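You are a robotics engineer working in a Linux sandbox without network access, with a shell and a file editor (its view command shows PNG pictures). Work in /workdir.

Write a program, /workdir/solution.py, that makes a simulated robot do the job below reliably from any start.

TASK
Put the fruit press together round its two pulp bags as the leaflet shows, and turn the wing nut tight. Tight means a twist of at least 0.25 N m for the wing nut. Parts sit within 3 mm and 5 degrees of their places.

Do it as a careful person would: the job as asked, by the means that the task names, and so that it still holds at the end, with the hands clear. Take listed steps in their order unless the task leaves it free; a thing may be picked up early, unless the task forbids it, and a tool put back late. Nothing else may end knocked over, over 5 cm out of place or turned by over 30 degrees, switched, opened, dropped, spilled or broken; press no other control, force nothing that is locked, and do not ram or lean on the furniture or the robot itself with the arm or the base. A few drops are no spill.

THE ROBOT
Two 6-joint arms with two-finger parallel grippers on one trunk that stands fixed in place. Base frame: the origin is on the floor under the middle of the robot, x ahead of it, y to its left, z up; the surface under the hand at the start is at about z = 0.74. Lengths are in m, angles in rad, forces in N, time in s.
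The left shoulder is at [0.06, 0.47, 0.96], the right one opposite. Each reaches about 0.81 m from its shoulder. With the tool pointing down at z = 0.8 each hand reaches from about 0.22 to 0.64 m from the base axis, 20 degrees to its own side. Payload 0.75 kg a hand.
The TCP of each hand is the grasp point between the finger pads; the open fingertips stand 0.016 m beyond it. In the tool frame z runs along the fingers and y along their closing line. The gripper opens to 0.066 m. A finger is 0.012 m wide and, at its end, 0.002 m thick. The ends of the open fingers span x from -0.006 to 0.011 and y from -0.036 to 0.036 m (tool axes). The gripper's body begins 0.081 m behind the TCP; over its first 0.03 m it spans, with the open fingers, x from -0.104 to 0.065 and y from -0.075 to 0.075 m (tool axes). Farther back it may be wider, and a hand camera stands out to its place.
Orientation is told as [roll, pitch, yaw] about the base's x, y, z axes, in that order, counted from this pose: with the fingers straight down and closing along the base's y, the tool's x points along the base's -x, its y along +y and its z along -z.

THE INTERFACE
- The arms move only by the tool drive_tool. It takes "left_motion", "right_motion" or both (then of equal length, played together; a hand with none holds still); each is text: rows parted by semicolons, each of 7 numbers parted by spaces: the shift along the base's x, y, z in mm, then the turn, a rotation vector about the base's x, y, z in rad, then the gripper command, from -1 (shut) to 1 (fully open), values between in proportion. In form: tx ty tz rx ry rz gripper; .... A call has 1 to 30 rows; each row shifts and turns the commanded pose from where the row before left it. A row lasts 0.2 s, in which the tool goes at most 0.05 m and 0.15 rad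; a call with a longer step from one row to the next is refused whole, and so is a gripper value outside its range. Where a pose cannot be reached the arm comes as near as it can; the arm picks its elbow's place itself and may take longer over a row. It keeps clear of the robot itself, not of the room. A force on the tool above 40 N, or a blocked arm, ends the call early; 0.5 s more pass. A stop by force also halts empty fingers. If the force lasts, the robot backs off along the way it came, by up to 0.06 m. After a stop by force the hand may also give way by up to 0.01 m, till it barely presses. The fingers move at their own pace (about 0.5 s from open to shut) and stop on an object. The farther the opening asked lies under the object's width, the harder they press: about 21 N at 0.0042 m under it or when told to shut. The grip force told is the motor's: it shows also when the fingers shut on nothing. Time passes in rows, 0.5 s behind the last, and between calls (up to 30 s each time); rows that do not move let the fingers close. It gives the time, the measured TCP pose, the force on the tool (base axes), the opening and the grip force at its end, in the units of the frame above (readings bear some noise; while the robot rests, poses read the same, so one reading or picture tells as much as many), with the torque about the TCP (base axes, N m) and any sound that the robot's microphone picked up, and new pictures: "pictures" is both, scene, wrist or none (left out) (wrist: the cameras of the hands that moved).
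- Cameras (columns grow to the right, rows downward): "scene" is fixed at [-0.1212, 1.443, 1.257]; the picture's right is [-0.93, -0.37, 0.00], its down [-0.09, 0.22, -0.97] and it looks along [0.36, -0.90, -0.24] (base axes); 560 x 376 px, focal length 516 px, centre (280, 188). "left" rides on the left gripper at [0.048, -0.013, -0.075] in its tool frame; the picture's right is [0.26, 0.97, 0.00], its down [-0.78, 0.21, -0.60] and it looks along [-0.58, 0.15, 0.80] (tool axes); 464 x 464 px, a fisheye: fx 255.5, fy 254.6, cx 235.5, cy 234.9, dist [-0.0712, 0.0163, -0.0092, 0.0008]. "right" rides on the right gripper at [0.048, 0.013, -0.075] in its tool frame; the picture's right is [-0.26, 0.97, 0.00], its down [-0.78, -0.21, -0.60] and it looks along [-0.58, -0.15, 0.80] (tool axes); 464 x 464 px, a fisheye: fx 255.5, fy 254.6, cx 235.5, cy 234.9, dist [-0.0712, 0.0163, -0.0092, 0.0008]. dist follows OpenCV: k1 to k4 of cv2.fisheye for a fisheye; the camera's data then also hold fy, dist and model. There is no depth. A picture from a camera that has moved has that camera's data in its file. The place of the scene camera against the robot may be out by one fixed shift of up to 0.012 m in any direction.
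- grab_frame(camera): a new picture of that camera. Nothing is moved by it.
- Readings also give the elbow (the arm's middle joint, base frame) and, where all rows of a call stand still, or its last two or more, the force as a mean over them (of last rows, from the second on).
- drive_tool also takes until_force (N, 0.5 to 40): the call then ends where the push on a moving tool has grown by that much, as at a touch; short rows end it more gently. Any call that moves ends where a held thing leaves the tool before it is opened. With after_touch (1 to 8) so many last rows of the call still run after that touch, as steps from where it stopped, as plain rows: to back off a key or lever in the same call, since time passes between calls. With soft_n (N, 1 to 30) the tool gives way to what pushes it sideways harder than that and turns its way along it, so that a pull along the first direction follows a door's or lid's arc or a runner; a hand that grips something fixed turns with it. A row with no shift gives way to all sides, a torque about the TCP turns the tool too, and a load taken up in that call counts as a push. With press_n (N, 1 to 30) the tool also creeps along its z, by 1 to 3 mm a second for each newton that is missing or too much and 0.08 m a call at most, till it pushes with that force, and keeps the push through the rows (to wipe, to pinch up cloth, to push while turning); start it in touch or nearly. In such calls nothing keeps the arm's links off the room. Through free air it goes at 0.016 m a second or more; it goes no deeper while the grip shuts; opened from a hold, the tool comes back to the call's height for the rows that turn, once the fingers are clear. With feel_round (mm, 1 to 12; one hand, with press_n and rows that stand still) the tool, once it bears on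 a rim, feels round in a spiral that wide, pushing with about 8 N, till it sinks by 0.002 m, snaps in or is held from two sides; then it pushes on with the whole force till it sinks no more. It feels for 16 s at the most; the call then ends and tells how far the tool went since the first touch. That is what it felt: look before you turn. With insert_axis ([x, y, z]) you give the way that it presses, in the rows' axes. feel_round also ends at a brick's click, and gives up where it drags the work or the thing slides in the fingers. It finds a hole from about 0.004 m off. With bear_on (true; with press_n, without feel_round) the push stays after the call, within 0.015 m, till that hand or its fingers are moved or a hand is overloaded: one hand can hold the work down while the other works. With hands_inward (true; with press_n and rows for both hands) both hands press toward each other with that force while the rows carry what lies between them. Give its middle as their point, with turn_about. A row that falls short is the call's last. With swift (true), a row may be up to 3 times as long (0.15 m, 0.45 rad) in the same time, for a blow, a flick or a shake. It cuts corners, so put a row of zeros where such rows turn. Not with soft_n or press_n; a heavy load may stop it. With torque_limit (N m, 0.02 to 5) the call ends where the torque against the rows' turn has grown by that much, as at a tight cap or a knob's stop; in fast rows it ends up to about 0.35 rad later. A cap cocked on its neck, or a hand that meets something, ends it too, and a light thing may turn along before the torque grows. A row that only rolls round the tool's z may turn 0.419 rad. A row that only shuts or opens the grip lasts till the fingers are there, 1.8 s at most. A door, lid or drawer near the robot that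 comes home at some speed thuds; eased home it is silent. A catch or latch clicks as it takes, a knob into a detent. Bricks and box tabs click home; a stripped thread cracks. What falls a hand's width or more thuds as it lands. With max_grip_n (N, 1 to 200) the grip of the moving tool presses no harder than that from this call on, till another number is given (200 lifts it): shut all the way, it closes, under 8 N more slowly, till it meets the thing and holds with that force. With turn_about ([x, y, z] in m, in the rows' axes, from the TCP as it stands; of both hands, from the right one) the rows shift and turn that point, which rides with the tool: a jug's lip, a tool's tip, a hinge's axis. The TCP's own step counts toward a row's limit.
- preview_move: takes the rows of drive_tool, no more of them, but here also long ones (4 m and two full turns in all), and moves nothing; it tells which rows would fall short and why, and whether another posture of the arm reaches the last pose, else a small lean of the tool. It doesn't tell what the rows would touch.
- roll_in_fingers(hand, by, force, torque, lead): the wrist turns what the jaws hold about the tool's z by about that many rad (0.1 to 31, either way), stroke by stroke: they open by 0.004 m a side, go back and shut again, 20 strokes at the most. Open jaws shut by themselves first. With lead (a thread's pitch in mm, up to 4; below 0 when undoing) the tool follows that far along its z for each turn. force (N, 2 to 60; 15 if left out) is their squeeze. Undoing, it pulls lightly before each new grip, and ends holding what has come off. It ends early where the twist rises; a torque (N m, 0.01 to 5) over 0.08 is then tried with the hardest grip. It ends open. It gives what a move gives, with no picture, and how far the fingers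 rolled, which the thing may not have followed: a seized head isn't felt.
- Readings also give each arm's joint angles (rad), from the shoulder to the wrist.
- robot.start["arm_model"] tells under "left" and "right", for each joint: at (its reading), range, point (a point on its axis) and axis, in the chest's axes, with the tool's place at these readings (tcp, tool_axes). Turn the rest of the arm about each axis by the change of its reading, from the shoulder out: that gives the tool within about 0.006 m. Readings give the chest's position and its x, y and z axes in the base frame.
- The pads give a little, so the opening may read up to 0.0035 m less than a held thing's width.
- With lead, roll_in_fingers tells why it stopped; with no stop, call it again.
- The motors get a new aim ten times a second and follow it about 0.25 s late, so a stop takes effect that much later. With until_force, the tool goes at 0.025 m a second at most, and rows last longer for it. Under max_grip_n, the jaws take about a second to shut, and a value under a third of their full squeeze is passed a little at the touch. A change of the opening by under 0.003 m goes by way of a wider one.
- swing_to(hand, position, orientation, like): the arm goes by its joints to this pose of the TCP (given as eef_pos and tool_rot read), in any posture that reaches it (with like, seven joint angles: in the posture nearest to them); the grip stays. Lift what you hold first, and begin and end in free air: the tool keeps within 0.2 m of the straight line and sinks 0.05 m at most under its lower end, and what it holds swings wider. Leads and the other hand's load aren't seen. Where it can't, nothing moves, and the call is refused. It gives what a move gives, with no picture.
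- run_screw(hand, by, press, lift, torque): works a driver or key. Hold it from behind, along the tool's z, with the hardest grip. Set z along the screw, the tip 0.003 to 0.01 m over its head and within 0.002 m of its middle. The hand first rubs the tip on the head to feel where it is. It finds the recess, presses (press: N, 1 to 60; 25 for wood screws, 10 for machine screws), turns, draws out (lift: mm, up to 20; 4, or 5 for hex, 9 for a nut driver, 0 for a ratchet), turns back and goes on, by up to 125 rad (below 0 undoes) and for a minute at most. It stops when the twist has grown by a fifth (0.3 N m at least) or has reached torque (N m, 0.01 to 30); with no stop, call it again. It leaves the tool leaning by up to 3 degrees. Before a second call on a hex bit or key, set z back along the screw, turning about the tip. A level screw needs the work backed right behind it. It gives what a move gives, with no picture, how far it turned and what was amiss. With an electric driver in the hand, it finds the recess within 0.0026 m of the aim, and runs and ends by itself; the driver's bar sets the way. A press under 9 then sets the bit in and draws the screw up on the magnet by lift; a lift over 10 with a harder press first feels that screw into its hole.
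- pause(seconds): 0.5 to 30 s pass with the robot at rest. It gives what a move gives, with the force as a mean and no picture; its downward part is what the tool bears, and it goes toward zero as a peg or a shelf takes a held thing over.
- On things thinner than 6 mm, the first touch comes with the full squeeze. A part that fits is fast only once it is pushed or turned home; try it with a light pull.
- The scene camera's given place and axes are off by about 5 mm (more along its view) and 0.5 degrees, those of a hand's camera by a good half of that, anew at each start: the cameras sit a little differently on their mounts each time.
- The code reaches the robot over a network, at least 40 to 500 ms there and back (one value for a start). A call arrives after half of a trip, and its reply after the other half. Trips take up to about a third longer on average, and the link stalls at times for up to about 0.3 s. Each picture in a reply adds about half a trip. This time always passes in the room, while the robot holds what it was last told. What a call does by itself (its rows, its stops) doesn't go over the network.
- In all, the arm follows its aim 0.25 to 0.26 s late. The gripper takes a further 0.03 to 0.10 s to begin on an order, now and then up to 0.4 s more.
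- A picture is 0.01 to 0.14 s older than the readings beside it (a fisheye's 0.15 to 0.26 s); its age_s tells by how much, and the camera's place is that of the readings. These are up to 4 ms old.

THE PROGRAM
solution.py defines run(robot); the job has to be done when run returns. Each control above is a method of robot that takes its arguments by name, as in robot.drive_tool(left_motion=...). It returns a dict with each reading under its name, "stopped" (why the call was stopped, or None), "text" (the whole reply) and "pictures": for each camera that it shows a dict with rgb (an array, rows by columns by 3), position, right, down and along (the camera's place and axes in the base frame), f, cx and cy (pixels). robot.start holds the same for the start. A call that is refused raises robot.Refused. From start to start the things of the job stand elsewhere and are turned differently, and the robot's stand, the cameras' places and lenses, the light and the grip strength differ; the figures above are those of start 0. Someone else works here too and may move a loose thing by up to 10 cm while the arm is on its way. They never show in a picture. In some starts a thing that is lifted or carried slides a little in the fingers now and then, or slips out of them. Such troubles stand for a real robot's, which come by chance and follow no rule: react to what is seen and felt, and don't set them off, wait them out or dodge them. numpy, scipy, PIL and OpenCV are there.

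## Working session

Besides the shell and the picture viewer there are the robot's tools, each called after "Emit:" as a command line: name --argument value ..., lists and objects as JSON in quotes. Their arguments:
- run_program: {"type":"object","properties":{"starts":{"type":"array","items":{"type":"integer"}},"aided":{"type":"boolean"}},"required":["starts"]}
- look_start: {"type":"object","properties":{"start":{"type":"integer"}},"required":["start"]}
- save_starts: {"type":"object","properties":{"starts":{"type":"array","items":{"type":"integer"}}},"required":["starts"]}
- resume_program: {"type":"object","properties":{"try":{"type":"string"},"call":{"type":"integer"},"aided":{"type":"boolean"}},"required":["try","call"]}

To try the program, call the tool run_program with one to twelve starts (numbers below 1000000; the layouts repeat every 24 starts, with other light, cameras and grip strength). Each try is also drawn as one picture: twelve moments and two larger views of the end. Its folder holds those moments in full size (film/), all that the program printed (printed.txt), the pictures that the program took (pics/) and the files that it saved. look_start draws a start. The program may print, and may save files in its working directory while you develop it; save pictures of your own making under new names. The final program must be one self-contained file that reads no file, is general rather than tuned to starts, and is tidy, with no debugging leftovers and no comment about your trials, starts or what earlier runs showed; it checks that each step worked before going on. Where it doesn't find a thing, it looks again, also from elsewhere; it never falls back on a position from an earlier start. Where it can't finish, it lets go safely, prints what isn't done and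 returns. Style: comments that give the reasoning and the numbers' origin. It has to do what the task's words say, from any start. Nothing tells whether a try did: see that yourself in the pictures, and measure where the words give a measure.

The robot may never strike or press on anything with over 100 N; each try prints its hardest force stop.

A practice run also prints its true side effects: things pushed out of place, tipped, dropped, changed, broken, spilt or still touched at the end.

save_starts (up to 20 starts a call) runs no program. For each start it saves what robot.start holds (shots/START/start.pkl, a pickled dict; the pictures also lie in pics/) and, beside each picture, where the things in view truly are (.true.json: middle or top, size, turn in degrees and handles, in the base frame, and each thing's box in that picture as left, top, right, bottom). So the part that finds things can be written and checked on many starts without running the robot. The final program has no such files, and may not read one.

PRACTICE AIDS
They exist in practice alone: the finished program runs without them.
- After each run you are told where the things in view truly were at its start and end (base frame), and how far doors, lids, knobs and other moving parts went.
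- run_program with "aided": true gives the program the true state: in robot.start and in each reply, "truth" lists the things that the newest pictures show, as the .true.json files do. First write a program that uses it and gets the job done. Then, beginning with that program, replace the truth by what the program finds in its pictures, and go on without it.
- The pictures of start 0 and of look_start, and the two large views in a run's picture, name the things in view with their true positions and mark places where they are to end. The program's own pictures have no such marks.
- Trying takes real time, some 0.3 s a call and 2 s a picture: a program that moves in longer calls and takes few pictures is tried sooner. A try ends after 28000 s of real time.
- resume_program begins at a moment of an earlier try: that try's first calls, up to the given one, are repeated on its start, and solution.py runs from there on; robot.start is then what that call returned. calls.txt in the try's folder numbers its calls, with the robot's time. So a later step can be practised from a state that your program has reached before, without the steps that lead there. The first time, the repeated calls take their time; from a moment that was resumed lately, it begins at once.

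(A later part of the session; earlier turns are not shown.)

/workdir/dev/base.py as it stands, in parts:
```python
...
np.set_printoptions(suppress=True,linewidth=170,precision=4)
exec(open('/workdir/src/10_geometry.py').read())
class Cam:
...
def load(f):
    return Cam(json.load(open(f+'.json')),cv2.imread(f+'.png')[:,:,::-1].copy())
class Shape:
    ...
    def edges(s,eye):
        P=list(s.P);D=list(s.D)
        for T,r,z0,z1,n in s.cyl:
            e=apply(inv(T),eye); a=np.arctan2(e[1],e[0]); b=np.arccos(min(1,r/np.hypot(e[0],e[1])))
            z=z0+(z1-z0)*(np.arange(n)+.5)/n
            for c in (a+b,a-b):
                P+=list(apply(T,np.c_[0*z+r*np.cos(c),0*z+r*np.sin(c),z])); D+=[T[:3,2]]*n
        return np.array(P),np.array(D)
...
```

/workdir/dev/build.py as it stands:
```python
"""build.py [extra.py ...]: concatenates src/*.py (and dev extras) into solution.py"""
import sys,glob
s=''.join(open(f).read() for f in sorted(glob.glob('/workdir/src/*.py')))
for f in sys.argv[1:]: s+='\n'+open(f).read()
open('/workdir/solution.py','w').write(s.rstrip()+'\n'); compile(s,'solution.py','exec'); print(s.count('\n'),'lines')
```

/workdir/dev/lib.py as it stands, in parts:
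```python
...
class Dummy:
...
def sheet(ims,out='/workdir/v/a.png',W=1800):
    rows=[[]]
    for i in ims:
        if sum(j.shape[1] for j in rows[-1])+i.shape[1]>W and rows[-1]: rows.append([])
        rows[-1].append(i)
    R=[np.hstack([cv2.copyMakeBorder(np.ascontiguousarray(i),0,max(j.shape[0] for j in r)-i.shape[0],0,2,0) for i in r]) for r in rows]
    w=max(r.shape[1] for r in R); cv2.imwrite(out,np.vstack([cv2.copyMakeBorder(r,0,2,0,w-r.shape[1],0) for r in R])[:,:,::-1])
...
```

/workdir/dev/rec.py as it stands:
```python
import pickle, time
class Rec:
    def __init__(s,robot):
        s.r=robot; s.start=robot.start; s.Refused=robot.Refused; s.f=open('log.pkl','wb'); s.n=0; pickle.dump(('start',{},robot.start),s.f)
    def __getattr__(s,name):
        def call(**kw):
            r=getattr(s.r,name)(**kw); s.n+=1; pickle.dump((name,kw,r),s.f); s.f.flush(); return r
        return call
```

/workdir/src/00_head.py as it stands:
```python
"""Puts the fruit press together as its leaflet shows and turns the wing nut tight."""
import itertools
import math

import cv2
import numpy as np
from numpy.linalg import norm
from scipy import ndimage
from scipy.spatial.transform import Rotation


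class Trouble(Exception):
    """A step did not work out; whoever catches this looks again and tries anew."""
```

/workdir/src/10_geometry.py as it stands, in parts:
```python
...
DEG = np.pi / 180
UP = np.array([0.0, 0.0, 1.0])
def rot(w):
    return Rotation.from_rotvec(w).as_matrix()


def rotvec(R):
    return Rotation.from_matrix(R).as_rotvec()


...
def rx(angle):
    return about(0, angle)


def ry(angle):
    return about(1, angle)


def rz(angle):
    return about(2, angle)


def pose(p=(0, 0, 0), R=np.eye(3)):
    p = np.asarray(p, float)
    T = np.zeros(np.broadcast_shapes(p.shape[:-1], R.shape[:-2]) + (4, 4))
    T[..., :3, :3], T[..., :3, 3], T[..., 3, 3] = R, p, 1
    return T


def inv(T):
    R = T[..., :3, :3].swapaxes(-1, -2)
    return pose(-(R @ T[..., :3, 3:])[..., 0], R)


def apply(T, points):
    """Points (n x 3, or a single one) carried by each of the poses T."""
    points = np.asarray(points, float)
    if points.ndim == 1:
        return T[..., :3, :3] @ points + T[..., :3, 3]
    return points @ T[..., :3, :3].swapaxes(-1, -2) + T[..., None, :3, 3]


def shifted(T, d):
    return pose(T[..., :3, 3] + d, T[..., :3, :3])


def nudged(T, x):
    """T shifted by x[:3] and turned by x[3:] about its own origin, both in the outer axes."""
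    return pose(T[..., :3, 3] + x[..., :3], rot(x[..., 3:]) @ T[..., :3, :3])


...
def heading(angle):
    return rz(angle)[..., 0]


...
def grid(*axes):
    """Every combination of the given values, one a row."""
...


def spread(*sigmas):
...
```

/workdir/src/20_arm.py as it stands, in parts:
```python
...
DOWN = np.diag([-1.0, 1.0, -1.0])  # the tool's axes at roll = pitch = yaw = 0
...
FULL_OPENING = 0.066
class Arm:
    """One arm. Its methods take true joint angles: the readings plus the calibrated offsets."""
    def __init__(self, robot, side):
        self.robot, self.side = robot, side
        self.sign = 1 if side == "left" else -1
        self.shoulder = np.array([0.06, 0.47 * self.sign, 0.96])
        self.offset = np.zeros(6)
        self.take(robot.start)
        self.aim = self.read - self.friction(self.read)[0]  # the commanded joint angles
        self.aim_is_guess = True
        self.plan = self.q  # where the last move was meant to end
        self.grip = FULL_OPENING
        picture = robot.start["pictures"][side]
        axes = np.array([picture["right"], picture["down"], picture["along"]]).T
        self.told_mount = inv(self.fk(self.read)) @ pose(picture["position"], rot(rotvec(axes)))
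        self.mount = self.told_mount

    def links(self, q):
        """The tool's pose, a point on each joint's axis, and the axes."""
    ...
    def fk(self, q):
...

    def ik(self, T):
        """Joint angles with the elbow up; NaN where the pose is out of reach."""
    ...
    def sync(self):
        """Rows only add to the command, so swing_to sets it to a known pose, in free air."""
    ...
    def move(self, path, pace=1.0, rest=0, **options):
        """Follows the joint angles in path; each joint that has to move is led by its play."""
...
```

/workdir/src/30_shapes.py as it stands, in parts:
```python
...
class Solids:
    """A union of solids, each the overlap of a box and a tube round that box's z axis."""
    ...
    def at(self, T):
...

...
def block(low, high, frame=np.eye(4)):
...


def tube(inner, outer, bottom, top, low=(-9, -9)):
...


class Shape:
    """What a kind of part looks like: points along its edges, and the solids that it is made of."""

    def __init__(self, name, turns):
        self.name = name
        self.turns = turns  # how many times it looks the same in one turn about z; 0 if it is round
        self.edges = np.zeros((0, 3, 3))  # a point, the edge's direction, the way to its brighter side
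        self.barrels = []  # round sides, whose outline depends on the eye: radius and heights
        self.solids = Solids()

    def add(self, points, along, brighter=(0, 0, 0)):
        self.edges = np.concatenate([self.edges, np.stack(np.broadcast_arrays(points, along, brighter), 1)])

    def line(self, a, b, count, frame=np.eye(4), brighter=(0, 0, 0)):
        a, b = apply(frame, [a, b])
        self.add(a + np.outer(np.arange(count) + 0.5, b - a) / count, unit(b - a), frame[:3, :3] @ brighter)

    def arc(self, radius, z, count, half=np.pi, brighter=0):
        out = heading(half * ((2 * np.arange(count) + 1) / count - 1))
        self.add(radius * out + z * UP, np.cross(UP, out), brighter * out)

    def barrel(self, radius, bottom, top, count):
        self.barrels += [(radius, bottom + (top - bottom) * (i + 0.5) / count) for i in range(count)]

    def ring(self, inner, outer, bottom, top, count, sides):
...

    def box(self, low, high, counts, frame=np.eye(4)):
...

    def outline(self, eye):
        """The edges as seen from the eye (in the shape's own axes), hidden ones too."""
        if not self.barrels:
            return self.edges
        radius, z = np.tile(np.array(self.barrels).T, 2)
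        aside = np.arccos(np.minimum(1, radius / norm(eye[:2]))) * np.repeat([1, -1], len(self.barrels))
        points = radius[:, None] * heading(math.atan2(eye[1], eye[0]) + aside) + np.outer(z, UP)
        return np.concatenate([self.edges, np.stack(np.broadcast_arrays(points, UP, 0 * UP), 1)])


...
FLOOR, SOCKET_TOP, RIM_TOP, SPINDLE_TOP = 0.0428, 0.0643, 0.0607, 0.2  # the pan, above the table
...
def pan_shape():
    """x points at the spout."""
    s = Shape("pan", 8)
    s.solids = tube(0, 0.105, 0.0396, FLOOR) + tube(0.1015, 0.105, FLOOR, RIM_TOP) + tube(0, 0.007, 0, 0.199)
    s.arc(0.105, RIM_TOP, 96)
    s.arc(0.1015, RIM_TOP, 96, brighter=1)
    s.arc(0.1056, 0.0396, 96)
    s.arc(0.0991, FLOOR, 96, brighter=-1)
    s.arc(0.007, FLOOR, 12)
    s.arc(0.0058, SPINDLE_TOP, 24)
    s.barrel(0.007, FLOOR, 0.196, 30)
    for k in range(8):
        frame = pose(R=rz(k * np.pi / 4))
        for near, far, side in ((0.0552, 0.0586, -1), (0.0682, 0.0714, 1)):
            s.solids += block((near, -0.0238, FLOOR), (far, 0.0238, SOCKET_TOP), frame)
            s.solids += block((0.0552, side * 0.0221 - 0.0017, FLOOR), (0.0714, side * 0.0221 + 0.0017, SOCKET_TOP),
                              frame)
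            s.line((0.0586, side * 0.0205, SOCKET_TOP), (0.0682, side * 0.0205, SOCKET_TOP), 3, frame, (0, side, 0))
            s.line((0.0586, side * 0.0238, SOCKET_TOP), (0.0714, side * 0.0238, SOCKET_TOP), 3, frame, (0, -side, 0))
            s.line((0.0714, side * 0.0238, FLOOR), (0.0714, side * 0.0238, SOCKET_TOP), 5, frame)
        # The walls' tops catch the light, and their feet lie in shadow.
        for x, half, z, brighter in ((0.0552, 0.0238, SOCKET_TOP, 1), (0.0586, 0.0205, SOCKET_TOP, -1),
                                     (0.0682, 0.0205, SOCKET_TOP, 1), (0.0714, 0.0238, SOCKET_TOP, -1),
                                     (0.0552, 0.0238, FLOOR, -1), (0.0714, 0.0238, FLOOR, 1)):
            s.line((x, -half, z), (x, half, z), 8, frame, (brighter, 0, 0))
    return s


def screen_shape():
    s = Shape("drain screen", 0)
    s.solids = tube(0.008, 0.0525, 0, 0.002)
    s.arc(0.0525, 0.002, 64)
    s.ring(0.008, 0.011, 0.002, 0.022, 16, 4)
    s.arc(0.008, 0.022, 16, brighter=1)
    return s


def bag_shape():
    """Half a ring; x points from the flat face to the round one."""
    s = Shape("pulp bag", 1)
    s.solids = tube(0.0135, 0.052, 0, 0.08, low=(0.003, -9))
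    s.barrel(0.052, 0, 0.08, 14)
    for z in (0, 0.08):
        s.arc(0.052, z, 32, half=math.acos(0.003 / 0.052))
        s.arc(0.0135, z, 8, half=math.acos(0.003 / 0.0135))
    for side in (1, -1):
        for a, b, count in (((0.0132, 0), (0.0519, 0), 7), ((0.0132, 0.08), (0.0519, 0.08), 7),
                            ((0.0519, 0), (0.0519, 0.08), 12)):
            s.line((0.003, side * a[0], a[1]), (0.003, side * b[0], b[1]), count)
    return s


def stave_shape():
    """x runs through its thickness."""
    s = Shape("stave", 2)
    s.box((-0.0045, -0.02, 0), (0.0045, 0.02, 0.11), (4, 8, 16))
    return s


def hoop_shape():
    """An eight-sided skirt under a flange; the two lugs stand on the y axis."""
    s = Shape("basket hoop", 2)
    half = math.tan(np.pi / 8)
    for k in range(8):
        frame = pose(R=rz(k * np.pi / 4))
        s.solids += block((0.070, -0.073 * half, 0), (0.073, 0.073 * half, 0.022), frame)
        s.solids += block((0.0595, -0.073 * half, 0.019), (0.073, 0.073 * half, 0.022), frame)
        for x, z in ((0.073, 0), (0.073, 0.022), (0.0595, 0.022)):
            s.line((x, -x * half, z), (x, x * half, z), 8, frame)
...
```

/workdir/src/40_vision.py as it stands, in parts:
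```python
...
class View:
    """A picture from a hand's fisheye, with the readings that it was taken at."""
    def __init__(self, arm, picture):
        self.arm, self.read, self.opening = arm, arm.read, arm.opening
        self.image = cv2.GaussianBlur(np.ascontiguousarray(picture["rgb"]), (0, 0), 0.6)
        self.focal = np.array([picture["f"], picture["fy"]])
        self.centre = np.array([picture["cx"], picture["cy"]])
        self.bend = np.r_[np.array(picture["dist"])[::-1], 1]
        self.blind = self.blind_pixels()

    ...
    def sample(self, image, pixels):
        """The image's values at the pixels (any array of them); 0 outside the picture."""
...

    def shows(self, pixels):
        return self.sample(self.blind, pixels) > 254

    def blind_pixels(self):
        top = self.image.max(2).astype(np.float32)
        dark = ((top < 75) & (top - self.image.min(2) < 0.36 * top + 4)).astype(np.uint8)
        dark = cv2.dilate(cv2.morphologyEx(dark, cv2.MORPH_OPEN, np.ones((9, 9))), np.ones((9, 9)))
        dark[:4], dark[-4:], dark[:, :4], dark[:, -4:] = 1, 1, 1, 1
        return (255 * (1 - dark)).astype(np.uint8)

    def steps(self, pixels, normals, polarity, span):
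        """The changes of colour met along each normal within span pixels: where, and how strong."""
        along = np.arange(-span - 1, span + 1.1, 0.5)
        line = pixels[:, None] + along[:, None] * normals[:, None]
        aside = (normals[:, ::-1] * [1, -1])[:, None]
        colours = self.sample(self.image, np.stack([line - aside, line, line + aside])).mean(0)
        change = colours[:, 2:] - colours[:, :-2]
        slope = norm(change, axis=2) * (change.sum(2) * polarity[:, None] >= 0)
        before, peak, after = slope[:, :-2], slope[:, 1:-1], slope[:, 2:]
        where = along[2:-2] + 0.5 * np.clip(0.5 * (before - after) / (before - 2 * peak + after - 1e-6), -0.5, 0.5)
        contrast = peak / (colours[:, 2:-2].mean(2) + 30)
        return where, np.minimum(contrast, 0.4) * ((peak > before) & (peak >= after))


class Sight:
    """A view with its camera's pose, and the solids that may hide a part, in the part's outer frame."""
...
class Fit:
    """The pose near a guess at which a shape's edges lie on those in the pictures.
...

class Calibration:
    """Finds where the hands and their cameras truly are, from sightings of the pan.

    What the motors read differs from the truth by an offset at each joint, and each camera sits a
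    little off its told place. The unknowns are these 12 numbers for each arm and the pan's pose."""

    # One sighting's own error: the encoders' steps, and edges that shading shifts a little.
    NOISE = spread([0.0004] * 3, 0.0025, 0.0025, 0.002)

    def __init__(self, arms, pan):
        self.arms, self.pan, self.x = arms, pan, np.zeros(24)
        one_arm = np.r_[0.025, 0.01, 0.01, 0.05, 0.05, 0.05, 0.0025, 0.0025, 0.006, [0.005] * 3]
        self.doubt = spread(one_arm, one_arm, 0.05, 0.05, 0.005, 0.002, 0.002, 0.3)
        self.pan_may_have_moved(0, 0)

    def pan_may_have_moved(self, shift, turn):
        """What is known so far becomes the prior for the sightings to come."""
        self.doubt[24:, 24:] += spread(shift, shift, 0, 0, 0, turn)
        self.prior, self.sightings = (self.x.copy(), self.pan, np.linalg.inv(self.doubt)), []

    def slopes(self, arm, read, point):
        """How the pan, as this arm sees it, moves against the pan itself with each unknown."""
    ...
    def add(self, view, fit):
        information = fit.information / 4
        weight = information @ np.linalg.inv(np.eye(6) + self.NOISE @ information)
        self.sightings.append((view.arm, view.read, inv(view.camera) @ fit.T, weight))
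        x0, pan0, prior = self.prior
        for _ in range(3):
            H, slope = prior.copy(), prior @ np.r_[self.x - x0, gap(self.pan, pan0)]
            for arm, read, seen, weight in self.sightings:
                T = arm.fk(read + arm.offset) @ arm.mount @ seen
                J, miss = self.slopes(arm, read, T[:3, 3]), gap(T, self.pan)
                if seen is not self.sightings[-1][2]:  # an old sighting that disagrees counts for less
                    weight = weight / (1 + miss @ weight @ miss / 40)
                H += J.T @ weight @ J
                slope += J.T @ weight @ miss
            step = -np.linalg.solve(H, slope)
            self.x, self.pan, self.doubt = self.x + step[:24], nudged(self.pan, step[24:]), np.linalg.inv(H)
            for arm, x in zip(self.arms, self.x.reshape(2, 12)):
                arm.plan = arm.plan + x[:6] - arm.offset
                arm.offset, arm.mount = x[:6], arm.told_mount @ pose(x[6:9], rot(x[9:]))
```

View /workdir/v/a.png

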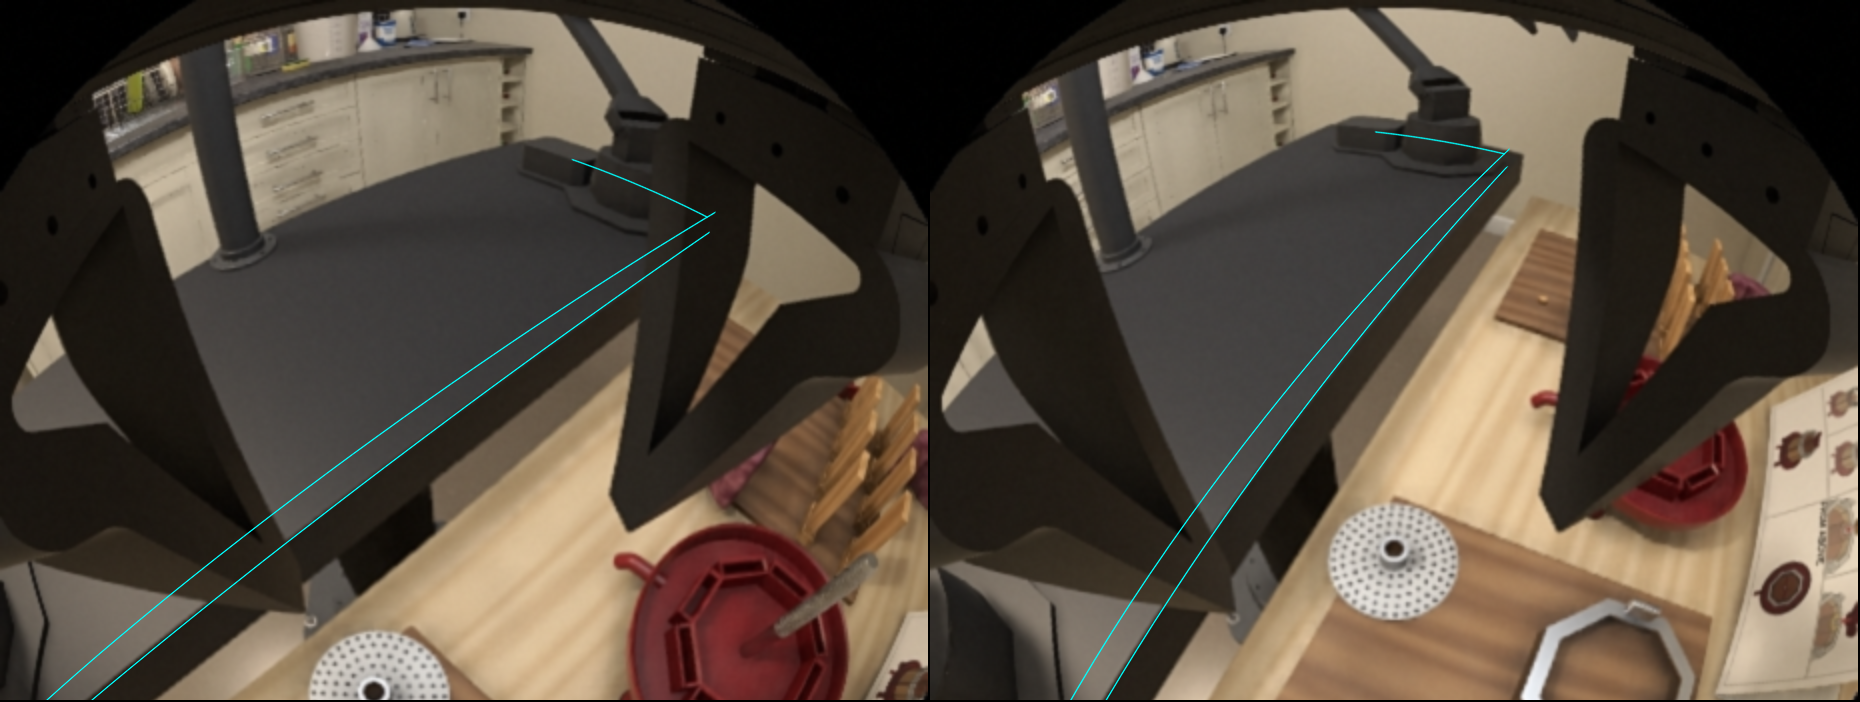

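```bash
cd /workdir && cat > src/25_hand.py <<'E'
# ---------------------------------------------------------------- the hand
# Cuts through a finger, measured in pictures (m, tool axes): z, the finger's extent along x, and
# its inner and outer face along y, counted from the inside of its tip.
FINGER = np.array([[0.016, -0.002, 0.009, 0.000, 0.003],
                   [0.000, -0.007, 0.012, 0.001, 0.009],
                   [-0.036, -0.022, 0.021, 0.004, 0.025],
                   [-0.048, -0.027, 0.031, 0.005, 0.027],
                   [-0.081, -0.023, 0.025, 0.005, 0.031]])
PAD = np.array([0.003, 0, 0.008])  # the middle of where the fingers bear on what they hold


def finger_cut(z):
    return [np.interp(-z, -FINGER[:, 0], column) for column in FINGER.T[1:]]


def hand_balls():
    """Balls that fill the shut hand: their middles, how these move with the opening, their radii."""
    balls = []
    for z in (0.0143, 0.009, 0.002, -0.007, -0.018, -0.032, -0.048, -0.066):
        back, front, inner, outer = finger_cut(z)
        radius = (outer - inner) / 2
        balls += [(x, side * (inner + radius), z, side / 2, radius)
                  for x in np.linspace(back + 0.8 * radius, front - 0.8 * radius, 3) for side in (1, -1)]
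    balls += [(x, y, -0.093, 0, 0.018) for x in (-0.015, 0.015) for y in np.linspace(-0.064, 0.064, 7)]  # the rail
    for y in (-0.011, 0.011):  # the fisheye, and the second camera on its bracket
        balls += [(0.049, y, -0.086, 0, 0.02), (-0.095, y, -0.118, 0, 0.026), (-0.058, y, -0.128, 0, 0.024)]
    balls = np.array(balls + [(0, 0, z, 0, 0.045) for z in (-0.13, -0.17)])
    return balls[:, :3], np.outer(balls[:, 3], [0, 1, 0]), balls[:, 4]


BALLS, BALL_TRAVEL, BALL_RADII = hand_balls()


def arm_balls(arm, q, opening):
    """Balls that fill the hand and the forearm, for each of the postures q."""
    tool, centres, _ = arm.links(q)
    hand = apply(tool, BALLS + np.multiply.outer(opening, BALL_TRAVEL))
    forearm = np.linspace(centres[..., 3, :], centres[..., 2, :], 6, axis=-2)
    return np.concatenate([hand, forearm], -2), np.r_[BALL_RADII, [0.05] * 6]


def leaning(bearing, lean, roll=0.0):
    """The tool's axes with the fingers leaning from straight down toward the bearing.
    Unrolled, they close level, and the fisheye is on their lower side if the lean is positive."""
    return rz(bearing) @ ry(-np.asarray(lean)) @ DOWN @ rz(roll)


E
python - <<'E'
s=open('/workdir/src/30_shapes.py').read()
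a=s.index('class Shape:'); b=s.index('    def add(self')
s=s[:a]+'''class Shape:
    """What a kind of part looks like, what room it takes, and how it can be held."""

    def __init__(self, name, turns=1, reversible_about=None):
        """It looks the same turns times in one turn about z, and upside down about the given height."""
        self.name = name
        self.alike = pose(R=rz(2 * np.pi * np.arange(turns) / turns))
        if reversible_about:
            self.alike = np.vstack([self.alike, self.alike @ pose(2 * reversible_about * UP, rx(np.pi))])
        self.edges = np.zeros((0, 3, 3))  # a point, the edge's direction, the way to its brighter side
        self.barrels = []  # round sides, whose outline depends on the eye: radius and heights
        self.solids = Solids()
        self.grips = []

'''+s[b:]
s=s.replace('''    def outline(self, eye):''','''    def pinch(self, point, turn, width, leans, cost=0.0, gap=0.006):
        """Adds grips that close along y, turned about z, and open by gap a side. The pads lie at
        the point or, where the fingertips would have no room, a little short of it."""
        for lean, short in itertools.product(np.radians(leans), (0, 0.003, 0.006)):
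            R = leaning(turn, lean)
            # With the fisheye on top, the fingers hide what hangs from them.
            price = cost + 100 * short + 0.8 * (lean - 0.15) ** 2 + max(0, -lean)
            self.grips.append(Grip(pose(point - R @ (PAD + short * UP), R), width,
                                   min(width + 2 * gap, FULL_OPENING), price))

    def done(self, bulk=None):
        """bulk is a simpler body to keep clear of. Grips that run into the part itself are dropped."""
        self.bulk = bulk or self.solids
        points = self.edges[:, 0]
        self.middle = (points.min(0) + points.max(0)) / 2
        self.reach = norm(points - self.middle, axis=1).max()
        self.skin = points[::1 + len(points) // 80]
        self.grips = [grip for grip in self.grips if min(
            self.solids.distance(apply(grip.T, BALLS + grip.opening * BALL_TRAVEL)) - BALL_RADII) > 0.0003]
        return self

    def outline(self, eye):''')
s=s.replace('class Shape:','''class Grip(NamedTuple):
    T: np.ndarray  # the tool's pose in the part's axes
    width: float
    opening: float
    cost: float


class Shape:''')
s=s.replace('''            s.line((x, -half, z), (x, half, z), 8, frame, (brighter, 0, 0))
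    return s''','''            s.line((x, -half, z), (x, half, z), 8, frame, (brighter, 0, 0))
    return s.done(tube(0, 0.105, 0, FLOOR) + tube(0.1015, 0.105, 0, RIM_TOP) + tube(0.0552, 0.0755, 0, SOCKET_TOP)
                  + tube(0, 0.007, 0, SPINDLE_TOP) + block((0.1, -0.008, 0), (0.137, 0.008, 0.045)))''')
s=s.replace('Shape("pan", 8)','Shape("pan")')
a=s.index('def screen_shape')
s=s[:a]+'''def screen_shape():
    s = Shape("drain screen", 24)
    s.solids = tube(0.008, 0.0525, 0, 0.002)
    s.arc(0.0525, 0.002, 64)
    s.ring(0.008, 0.011, 0.002, 0.022, 16, 4)
    s.arc(0.008, 0.022, 16, brighter=1)
    s.pinch((0, 0, 0.014), 0, 0.022, (0, 20, 30, 36, 42, 48, -50, -56), gap=0.005)
    return s.done()


def bag_shape():
    """Half a ring; x points from the flat face to the round one."""
    s = Shape("pulp bag", reversible_about=0.04)
    s.solids = tube(0.0135, 0.052, 0, 0.08, low=(0.003, -9))
    s.barrel(0.052, 0, 0.08, 14)
    for z in (0, 0.08):
        s.arc(0.052, z, 32, half=math.acos(0.003 / 0.052))
        s.arc(0.0135, z, 8, half=math.acos(0.003 / 0.0135))
    for side in (1, -1):
        for a, b, count in (((0.0132, 0), (0.0519, 0), 7), ((0.0132, 0.08), (0.0519, 0.08), 7),
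                            ((0.0519, 0), (0.0519, 0.08), 12)):
            s.line((0.003, side * a[0], a[1]), (0.003, side * b[0], b[1]), count)
        # Beside the notch the fingers clear the spindle; through the notch they hold more surely.
        s.pinch((0.0265, -side * 0.021, 0.07), side * np.pi / 2, 0.047, (20, 30, 40, 50), cost=0.2, gap=0.007)
        s.pinch((0.0328, 0, 0.068), side * np.pi / 2, 0.039, (0, 15, 30), gap=0.005)
    return s.done()


def stave_shape():
    """x runs through its thickness."""
    s = Shape("stave", 2, reversible_about=0.055)
    s.box((-0.0045, -0.02, 0), (0.0045, 0.02, 0.11), (4, 8, 16))
    for lean in (0, 12, 24, 36, 48, 58):
        s.pinch((0, -0.01 * math.sin(lean * DEG), 0.098), np.pi / 2, 0.009, [lean], gap=0.005)
    s.pinch((0, 0, 0.099), 0, 0.04, (0, 15, 30, 45, 58, 70), cost=0.6, gap=0.004)
    return s.done()


def hoop_shape():
    """An eight-sided skirt under a flange; the two lugs stand on the y axis."""
    s = Shape("basket hoop", 2)
    half, bulk = math.tan(np.pi / 8), tube(0.0595, 0.078, 0, 0.022)
    for k in range(8):
        frame = pose(R=rz(k * np.pi / 4))
        s.solids += block((0.070, -0.073 * half, 0), (0.073, 0.073 * half, 0.022), frame)
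        s.solids += block((0.0595, -0.073 * half, 0.019), (0.073, 0.073 * half, 0.022), frame)
        for x, z in ((0.073, 0), (0.073, 0.022), (0.0595, 0.022)):
            s.line((x, -x * half, z), (x, x * half, z), 8, frame)
        s.line((0.073, 0.073 * half, 0), (0.073, 0.073 * half, 0.022), 3, frame)
    for side in (1, -1):
        lug = (0.064, -0.013, 0.022), (0.0705, 0.013, 0.041)
        s.box(*lug, (2, 6, 5), pose(R=rz(side * np.pi / 2)))
        bulk += block(*lug, pose(R=rz(side * np.pi / 2)))
        s.pinch((0, side * 0.0673, 0.033), 0, 0.0065, (0, 12, 24, 36, 45))
    return s.done(bulk)


def plate_shape():
    s = Shape("pressing plate", 24)
    s.ring(0.008, 0.0545, 0, 0.015, 56, 2)
    s.ring(0.008, 0.02, 0.015, 0.05, 28, 6)
    s.arc(0.008, 0.05, 20, brighter=1)
    s.pinch((0, 0, 0.036), 0, 0.04, (0, 12, 24, 36, 45))
    return s.done()


def washer_shape():
    s = Shape("thrust washer", 24, reversible_about=0.003)
    s.ring(0.008, 0.021, 0, 0.006, 36, 1)
    s.arc(0.008, 0.006, 16)
    for lean in (0, 12, 24, 36, 45):  # the lowest corner of the fingertips ends 0.5 mm over its base
        ahead, down = math.sin(lean * DEG), math.cos(lean * DEG)
        s.pinch((-0.004 * ahead, 0, 0.0005 + 0.008 * down + 0.0055 * ahead), 0, 0.042, [lean], cost=lean / 60)
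    return s.done()


def nut_shape():
    """The wings lie along x."""
    s = Shape("wing nut", 2)
    s.ring(0.0075, 0.016, 0, 0.026, 28, 5)
    s.arc(0.0075, 0.026, 16)
    wing = (0.0155, 0.006), (0.04, 0.0135), (0.0445, 0.03), (0.041, 0.036), (0.028, 0.0355), (0.0155, 0.0256)
    for turn in (0, np.pi):
        s.solids += block((0.016, -0.004, 0.0015), (0.045, 0.004, 0.022), pose(R=rz(turn) @ ry(-17 * DEG)))
        for y, (a, b, count) in itertools.product((0.004, -0.004), zip(wing, wing[1:], (6, 5, 2, 3, 4))):
            s.line((a[0], y, a[1]), (b[0], y, b[1]), count, pose(R=rz(turn)))
    s.pinch((0, 0, 0.014), 0, 0.032, (0, 15, 30, 42))
    return s.done()


def fingers_shape():
    """The outline of the open fingers as their own fisheye sees it, in the tool's axes."""
    s = Shape("fingers")
    for side in (1, -1):
        s.line((-0.0014, side * 0.0331, 0.015), (-0.0171, side * 0.0374, -0.029), 20, brighter=(0, -side, 0))
        s.line((0.0086, side * 0.0365, 0.015), (0.0169, side * 0.0527, -0.025), 20, brighter=(1, 0, 0))
        s.line((-0.001, side * 0.0331, 0.0157), (0.007, side * 0.0331, 0.0157), 8, brighter=(0, 0, 1))
    return s


PAN, SCREEN, BAG, STAVE = pan_shape(), screen_shape(), bag_shape(), stave_shape()
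HOOP, PLATE, WASHER, NUT = hoop_shape(), plate_shape(), washer_shape(), nut_shape()
FINGERS = fingers_shape()


'''
open('/workdir/src/30_shapes.py','w').write(s)
s=open('/workdir/src/00_head.py').read()
s=s.replace('import math\n','import math\nfrom typing import NamedTuple\n')
open('/workdir/src/00_head.py','w').write(s)

s=open('/workdir/src/40_vision.py').read()
a=s.index('    def blind_pixels'); b=s.index('    def steps')
s=s[:a]+'''    def open_pixels(self):
        """255 where the picture shows the room, and not the fingers, the rail or the lens's rim."""
        mask = np.zeros(self.image.shape[:2], np.uint8)
        cv2.circle(mask, tuple(self.centre.astype(int).tolist()), int(1.02 * self.focal[0]), 255, -1)
        mask[:3], mask[-50:], mask[:, :3], mask[:, -3:] = 0, 0, 0, 0
        z = np.linspace(FINGER[0, 0], FINGER[-1, 0], 25)
        back, front, inner, outer = finger_cut(z)
        for side in (1, -1):
            cuts = np.stack([np.stack([x, side * (self.opening / 2 + y), z], -1)
                             for x in np.linspace(back, front, 4) for y in (inner, outer)], 1)
            pixels = self.pixels(apply(inv(self.arm.mount), cuts)).astype(np.int32)
            for piece in np.concatenate([pixels[1:], pixels[:-1]], 1):
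                cv2.fillConvexPoly(mask, cv2.convexHull(piece), 0)
        return cv2.erode(mask, np.ones((5, 5)))

'''+s[b:]
s=s.replace('self.blind = self.blind_pixels()','self.open = self.open_pixels()').replace('self.sample(self.blind, pixels)','self.sample(self.open, pixels)')
a=s.index('    def __init__(self, arms, pan):'); b=s.index('    def pan_may_have_moved')
s=s[:a]+'''    def __init__(self, arms, pan):
        self.arms, self.pan, self.x = arms, pan, np.zeros(24)
        self.first_mounts = [arm.mount for arm in arms]
        joints = spread(0.025, 0.01, 0.01, 0.05, 0.05, 0.05)
        self.doubt = block_diag(joints, arms[0].mount_doubt, joints, arms[1].mount_doubt,
                                spread(0.05, 0.05, 0.005, 0.002, 0.002, 0.3))
        self.pan_may_have_moved(0, 0)

'''+s[b:]
s=s.replace('''            for arm, x in zip(self.arms, self.x.reshape(2, 12)):''','''            for arm, mount, x in zip(self.arms, self.first_mounts, self.x.reshape(2, 12)):''').replace('arm.told_mount @ pose(x[6:9]','mount @ pose(x[6:9]')
s=s.replace('''class Calibration:''','''def find_mount(arm, picture):
    """Measures where the fisheye sits on the hand, by where the open fingers show in its picture."""
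    view, doubt = View(arm, picture), spread([0.004] * 3, [0.006] * 3)
    view.open[:] = 255
    fit = Fit(FINGERS, np.eye(4), doubt, [Sight(view, arm.mount, Solids())], widths=(14, 10, 7, 5, 3, 2, 1, 0.8))
    arm.mount_doubt = doubt
    if fit.score > 0.7:
        arm.mount = inv(fit.T) @ arm.mount
        arm.mount_doubt = carried(fit.doubt + spread([0.0003] * 3, [0] * 3), inv(arm.mount), np.zeros(3))


class Calibration:''')
open('/workdir/src/40_vision.py','w').write(s)
s=open('/workdir/src/00_head.py').read()
s=s.replace('from scipy.spatial','from scipy.linalg import block_diag\nfrom scipy.spatial')
open('/workdir/src/00_head.py','w').write(s)
s=open('/workdir/src/10_geometry.py').read()
s+='''def carried(doubt, frame, point):
    """The doubt (covariance) of a nudge about a frame's origin and along its axes, told about the
    point and along the outer axes."""
    R = frame[:3, :3]
    J = block_diag(R, R)
    J[:3, 3:] = np.cross(R.T, point - frame[:3, 3]).T
    return J @ doubt @ J.T


'''
open('/workdir/src/10_geometry.py','w').write(s)
s=open('/workdir/src/20_arm.py').read()
s=s.replace('''        self.told_mount = inv(self.fk(self.read)) @ pose(picture["position"], rot(rotvec(axes)))
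        self.mount = self.told_mount
''','''        self.mount = inv(self.fk(self.read)) @ pose(picture["position"], rot(rotvec(axes)))  # the fisheye's
        self.mount_doubt = None
        self.load = None  # the thing that the hand holds, and its pose in the tool's axes
''')
open('/workdir/src/20_arm.py','w').write(s)
E
cat > src/50_room.py <<'E'
# ---------------------------------------------------------------- the room, and ways through it
TABLE, BOARD = 0.74, 0.75  # the heights of the table and of the boards that lie on it
CELL, MAP_CORNER, MAP_SIZE = 0.005, np.array([0.1, -0.9]), (170, 360)


class Thing:
    def __init__(self, shape, T):
        self.shape, self.T = shape, T
        self.seat = None  # its pose in the pan's axes, once it is in the press

    @property
    def middle(self):
        return apply(self.T, self.shape.middle)


class Room:
    """What is known to stand where, and what the arms can do among it."""

    def __init__(self, arms):
        self.arms, self.things = arms, []
        # Until the table has been looked over, anything up to a leaflet's height may stand on it.
        self.height = np.full(MAP_SIZE, 0.96)
        self.bare = self.board = np.zeros(MAP_SIZE, bool)
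        self.fixtures = block((-0.2, -0.65, 0), (0.18, 0.65, 0.835))  # the robot's own bench
        for arm in arms:
            self.fixtures += tube(0, 0.09, 0, 1.0).at(pose(arm.shoulder * [1, 1, 0]))

    @staticmethod
    def cells():
        return MAP_CORNER + CELL * grid(*map(np.arange, MAP_SIZE))

    @staticmethod
    def lookup(chart, points):
        index = np.clip(np.rint((points[..., :2] - MAP_CORNER) / CELL).astype(int), 0, np.array(MAP_SIZE) - 1)
        return chart[index[..., 0], index[..., 1]]

    def distance(self, points, without=()):
        """From each point to the nearest obstacle. The ground counts as 2 mm lower than it is,
        since it does no harm if the fingertips brush it."""
        flat = points.reshape(-1, 3)
        gaps = np.minimum(flat[:, 2] - self.lookup(self.height, flat) + 0.002, self.fixtures.distance(flat))
        for thing in self.things:
            if thing not in without:
                near = norm(flat - thing.middle, axis=1) < thing.shape.reach + 0.08
                if near.any():
                    gaps[near] = np.minimum(gaps[near], thing.shape.bulk.distance(apply(inv(thing.T), flat[near])))
        return gaps.reshape(points.shape[:-1])

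    def clearance(self, arm, q, opening, without=(), load=None):
        """The room that is left round the arm, and its load, in each of the postures q."""
        balls, radii = arm_balls(arm, q, opening)
        if load:
            thing, held = load
            balls = np.concatenate([balls, apply(arm.fk(q) @ held, thing.shape.skin)], -2)
            radii, without = np.r_[radii, np.zeros(len(thing.shape.skin))], (*without, thing)
        gaps = (self.distance(balls, without) - radii).min(-1)
        other = self.arms[1 - self.arms.index(arm)]
        others = arm_balls(other, other.q, other.opening)[0][-10:]
        return np.minimum(gaps, norm(balls[..., -1:0:-7, None, :] - others, axis=-1).min((-1, -2)) - 0.17)

    def route(self, arm, goal):
        """Postures that lead to the goal, each straight in the joints. Both ends lie above what is
        near them, so ways round an obstacle are sought among postures raised from the ends."""
        ends = np.array([arm.plan, goal])
        opening = max(arm.opening, arm.grip)
        # The tool trails its command and cuts corners, so it needs more room away from the ends.
        room = np.minimum(self.clearance(arm, ends, opening, load=arm.load) - 0.001, 0.008)
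        tips = arm.fk(ends)[:, :3, 3]

        @functools.cache
        def free(i, j):
            q = np.linspace(nodes[i], nodes[j], 3 + int(norm((nodes[i] - nodes[j]) * SWEEP) / 0.012))
            away = norm(arm.fk(q)[:, None, :3, 3] - tips, axis=-1)
            needed = np.minimum((room + 0.12 * away).min(1), 0.025)
            return all((self.clearance(arm, q[part], opening, load=arm.load) >= needed[part]).all()
                       for part in (slice(2, None, 5), slice(None)))

        raised = np.array([[0, -up, up * fold, 0, up * (1 - fold) * level, 0] for up, fold, level in
                           grid((0.08, 0.2, 0.4, 0.7), (0, 0.4, 0.8, 1.2), (0, 1))])
        nodes = np.vstack([ends, ends[0] + raised, ends[1] + raised])
        usable = np.flatnonzero(arm.slack(nodes) > 0)
        first, second = usable[(usable > 1) & (usable < 2 + len(raised))], usable[usable >= 2 + len(raised)]
        ways = [(0, 1)] + [(0, k, 1) for k in (*first, *second)] + [(0, i, j, 1) for i in first for j in second]
        length = norm((nodes[:, None] - nodes) * SWEEP, axis=-1)
        for way in sorted(ways, key=lambda way: length[way[:-1], way[1:]].sum() + 0.02 * len(way)):
            legs = list(zip(way, way[1:]))
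            if all(free(*leg) for leg in (legs[0], legs[-1], legs[len(legs) // 2])):
                return nodes[list(way[1:])]
        raise Trouble("no free way for the %s arm" % arm.side)

    def holds(self, arm, thing, T, rise, without=()):
        """What it costs to hold the thing at T, coming down on it from rise above, with each of its
        grips (columns) in each of its like attitudes (rows). Infinite where that cannot be done."""
        shape = thing.shape
        frames, _, openings, costs = map(np.array, zip(*shape.grips))
        tools = T @ shape.alike[:, None] @ frames
        q = arm.ik(tools)
        slack = np.minimum(arm.slack(q), arm.slack(arm.ik(shifted(tools, rise * UP))))
        reached = (slack > 0.03) & (tools[..., 2, 2] < -0.25)
        room = np.zeros(slack.shape)
        if reached.any():
            room[reached] = self.clearance(arm, q[reached], np.broadcast_to(openings, slack.shape)[reached],
                                           (thing, *without))
        cost = costs + 3 * np.maximum(0, 0.3 - slack) + 150 * np.maximum(0, 0.006 - room)
        return np.where(room > 0.0015, cost, np.inf)


SWEEP = np.array([0.6, 0.6, 0.45, 0.2, 0.3, 0.13])  # how far (m) each joint moves the hand, a radian


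E
sed -i 's/^import itertools/import functools\nimport itertools/' src/00_head.py
cat > dev/t.py <<'E'
exec(open('/workdir/dev/lib.py').read())
for s in (SCREEN,BAG,STAVE,HOOP,PLATE,WASHER,NUT): print(s.name,len(s.grips),len(s.alike),len(s.skin),s.reach)
st=pickle.load(open(f'/workdir/shots/3/start.pkl','rb'))
ims=[]
for h in('left','right'):
    a=Arm(Dummy(st),h); find_mount(a,st['pictures'][h]); print(np.sqrt(np.diag(a.mount_doubt))*1e3); t=time.time(); v=View(a,st['pictures'][h]); print(time.time()-t)
    ims.append((v.image*(.6+.4*(v.open>0))[...,None]+[0,0,60]*(v.open==0)[...,None]).astype(np.uint8)[::-1,::-1])
sheet(ims)
E
python dev/t.py
```

```text
drain screen 24 24 56 0.053443895816079875
pulp bag 30 2 66 0.06898694446849273
stave 36 4 56 0.058620735452568316
basket hoop 30 2 64 0.0807878268264388
pressing plate 15 24 63 0.05996040360104325
thrust washer 15 48 44 0.02121320343559643
wing nut 12 2 76 0.04585321538465008
[0.6154 0.5204 0.4653 4.7379 5.1033 2.2294]
0.0009610652923583984
[0.6259 0.5107 0.4676 4.6606 5.1658 2.1835]
0.0007615089416503906
```

View /workdir/v/a.png

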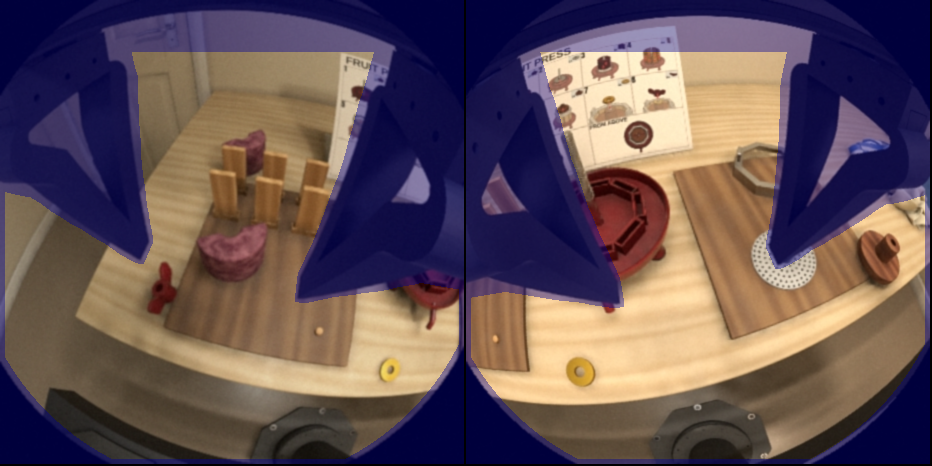

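```bash
cd /workdir && cat > dev/x2.py <<'E'
SWEET=np.array([0,-math.sin(.3),math.cos(.3)])
def run(robot):
    robot=Rec(robot); arms=[Arm(robot,h) for h in('left','right')]; room=Room(arms); views=[]
    for a in arms: find_mount(a,robot.start['pictures'][a.side]); a.sync()
    def park(a): go(a,a.ik(pose(a.shoulder+.3*heading(a.sign*60*DEG)+.14*UP,leaning(a.sign*60*DEG,0))))
    def go(a,q): a.move(room.route(a,q),pace=.8,rest=2)
    def look(a): v=View(a,robot.grab_frame(camera=a.side)['pictures'][a.side]); views.append(v); return v
    for a in arms: park(a)
    for a in arms:
        for b,r,lean,roll in ((25,.28,0,0),(-5,.28,0,20),(-35,.30,0,-20),(-62,.36,0,-30),(-45,.52,10,-30),(-22,.5,12,0),(0,.5,12,25),(22,.5,10,-20)):
            b*=a.sign*DEG; q=a.ik(pose(a.shoulder+r*heading(b)+.07*UP,leaning(b,lean*DEG,-a.sign*roll*DEG)))
            go(a,q); look(a)
        park(a)
    P=np.c_[room.cells(),np.full(len(room.cells()),.79)]; n=np.zeros(len(P)); s=n.copy()
    for v in views:
        u=v.pixels(apply(inv(v.camera),P)); ok=v.shows(u); c=v.sample(v.image,u); n+=ok; s+=ok*(c[:,0]>2.2*c[:,1]+5)
    p=P[ndimage.gaussian_filter((s/(n+1)).reshape(MAP_SIZE),10).argmax()]; print(p)
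    cal=Calibration(arms,pose(p-.05*UP))
    for a in arms:
        b0=math.atan2(*(p-a.shoulder)[1::-1]); g=grid(b0+np.radians([-70,-35,0,35,70]),np.radians([0,15,30,45,60]),np.radians([-90,-45,0,45,90]),(.27,.32,.37,.42))
        C=pose(R=leaning(*g.T[:3]))@pose(R=a.mount[:3,:3]); C[:,:3,3]=p-g[:,3:]*(C[:,:3,:3]@SWEET); q=a.ik(C@inv(a.mount))
        ok=a.slack(q)>.12; ok[ok]=room.clearance(a,q[ok],.066)>.02; q=q[ok]; d=g[ok,3]
        Js=[cal.slopes(a,x,cal.pan[:3,3]) for x in q]; Ns=[cal.NOISE*(x/.25)**3 for x in d]; chosen=[]
        for k in range(5):
            S=[J@cal.doubt@J.T+N for J,N in zip(Js,Ns)]; i=np.argmax([np.linalg.slogdet(x)[1]-np.linalg.slogdet(N)[1] for x,N in zip(S,Ns)])
            K=cal.doubt@Js[i].T@np.linalg.inv(S[i]); cal.doubt=cal.doubt-K@Js[i]@cal.doubt; chosen.append(q[i])
        while chosen:
            i=np.argmin(norm((np.array(chosen)-a.q)*SWEEP,axis=1)); go(a,chosen.pop(i)); look(a)
        park(a)
E
python dev/build.py dev/rec.py dev/x2.py && cat > dev/fake.py <<'E'
"""a kinematic stand-in robot, for catching coding errors"""
class Fake:
    class Refused(Exception): pass
    def __init__(s,k):
        s.start=pickle.load(open(f'/workdir/shots/{k}/start.pkl','rb')); s.st=dict(s.start); s.t=0
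        s.T={h:pose(s.start[h+'_eef_pos'],Rotation.from_euler('xyz',s.start[h+'_tool_rot']).as_matrix()@DOWN) for h in('left','right')}
    def rep(s):
        r=dict(s.st,stopped=None,text='',pictures={})
        for h,T in s.T.items(): r[h+'_eef_pos']=T[:3,3]; r[h+'_tool_rot']=Rotation.from_matrix(T[:3,:3]@DOWN).as_euler('xyz')
        return r
    def swing_to(s,hand,position,orientation,like): s.T[hand]=pose(position,Rotation.from_euler('xyz',orientation).as_matrix()@DOWN); return s.rep()
    def grab_frame(s,camera): return dict(pictures={camera:s.start['pictures'][camera]})
    def drive_tool(s,**kw):
        for h in s.T:
            for row in filter(None,kw.get(h+'_motion','').split(';')):
                x=np.array(row.split(),float); s.T[h]=nudged(s.T[h],x[:6]/[1e3,1e3,1e3,1,1,1]); s.t+=.2
        s.t+=.6; return s.rep()
E
cat > dev/t.py <<'E'
exec(open('/workdir/dev/lib.py').read()); exec(open('/workdir/dev/fake.py').read()); exec(open('/workdir/dev/x2.py').read())
Rec=lambda r:r
for k in (0,4,13):
    f=Fake(k); t=time.time()
    try: run(f)
    except Exception as e: import traceback; traceback.print_exc()
    print(f.t,time.time()-t)
E
python dev/t.py
```

```text
941 lines
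[ 0.945 -0.615  0.79 ]
53.600000000000186 0.25605297088623047
[0.1  0.04 0.79]
114.40000000000086 0.41711974143981934
[ 0.83  -0.645  0.79 ]
53.00000000000018 0.2826836109161377Traceback (most recent call last):
  File "/workdir/dev/t.py", line 5, in <module>
    try: run(f)
         ~~~^^^
  File "<string>", line 25, in run
    return _wrapfunc(a, 'argmax', axis=axis, out=out, **kwds)
    return _wrapit(obj, method, *args, **kwds)
    result = getattr(arr, method)(*args, **kwds)
ValueError: attempt to get argmax of an empty sequence
Traceback (most recent call last):
  File "/workdir/dev/t.py", line 5, in <module>
    try: run(f)
         ~~~^^^
  File "<string>", line 25, in run
ValueError: attempt to get argmax of an empty sequence
```

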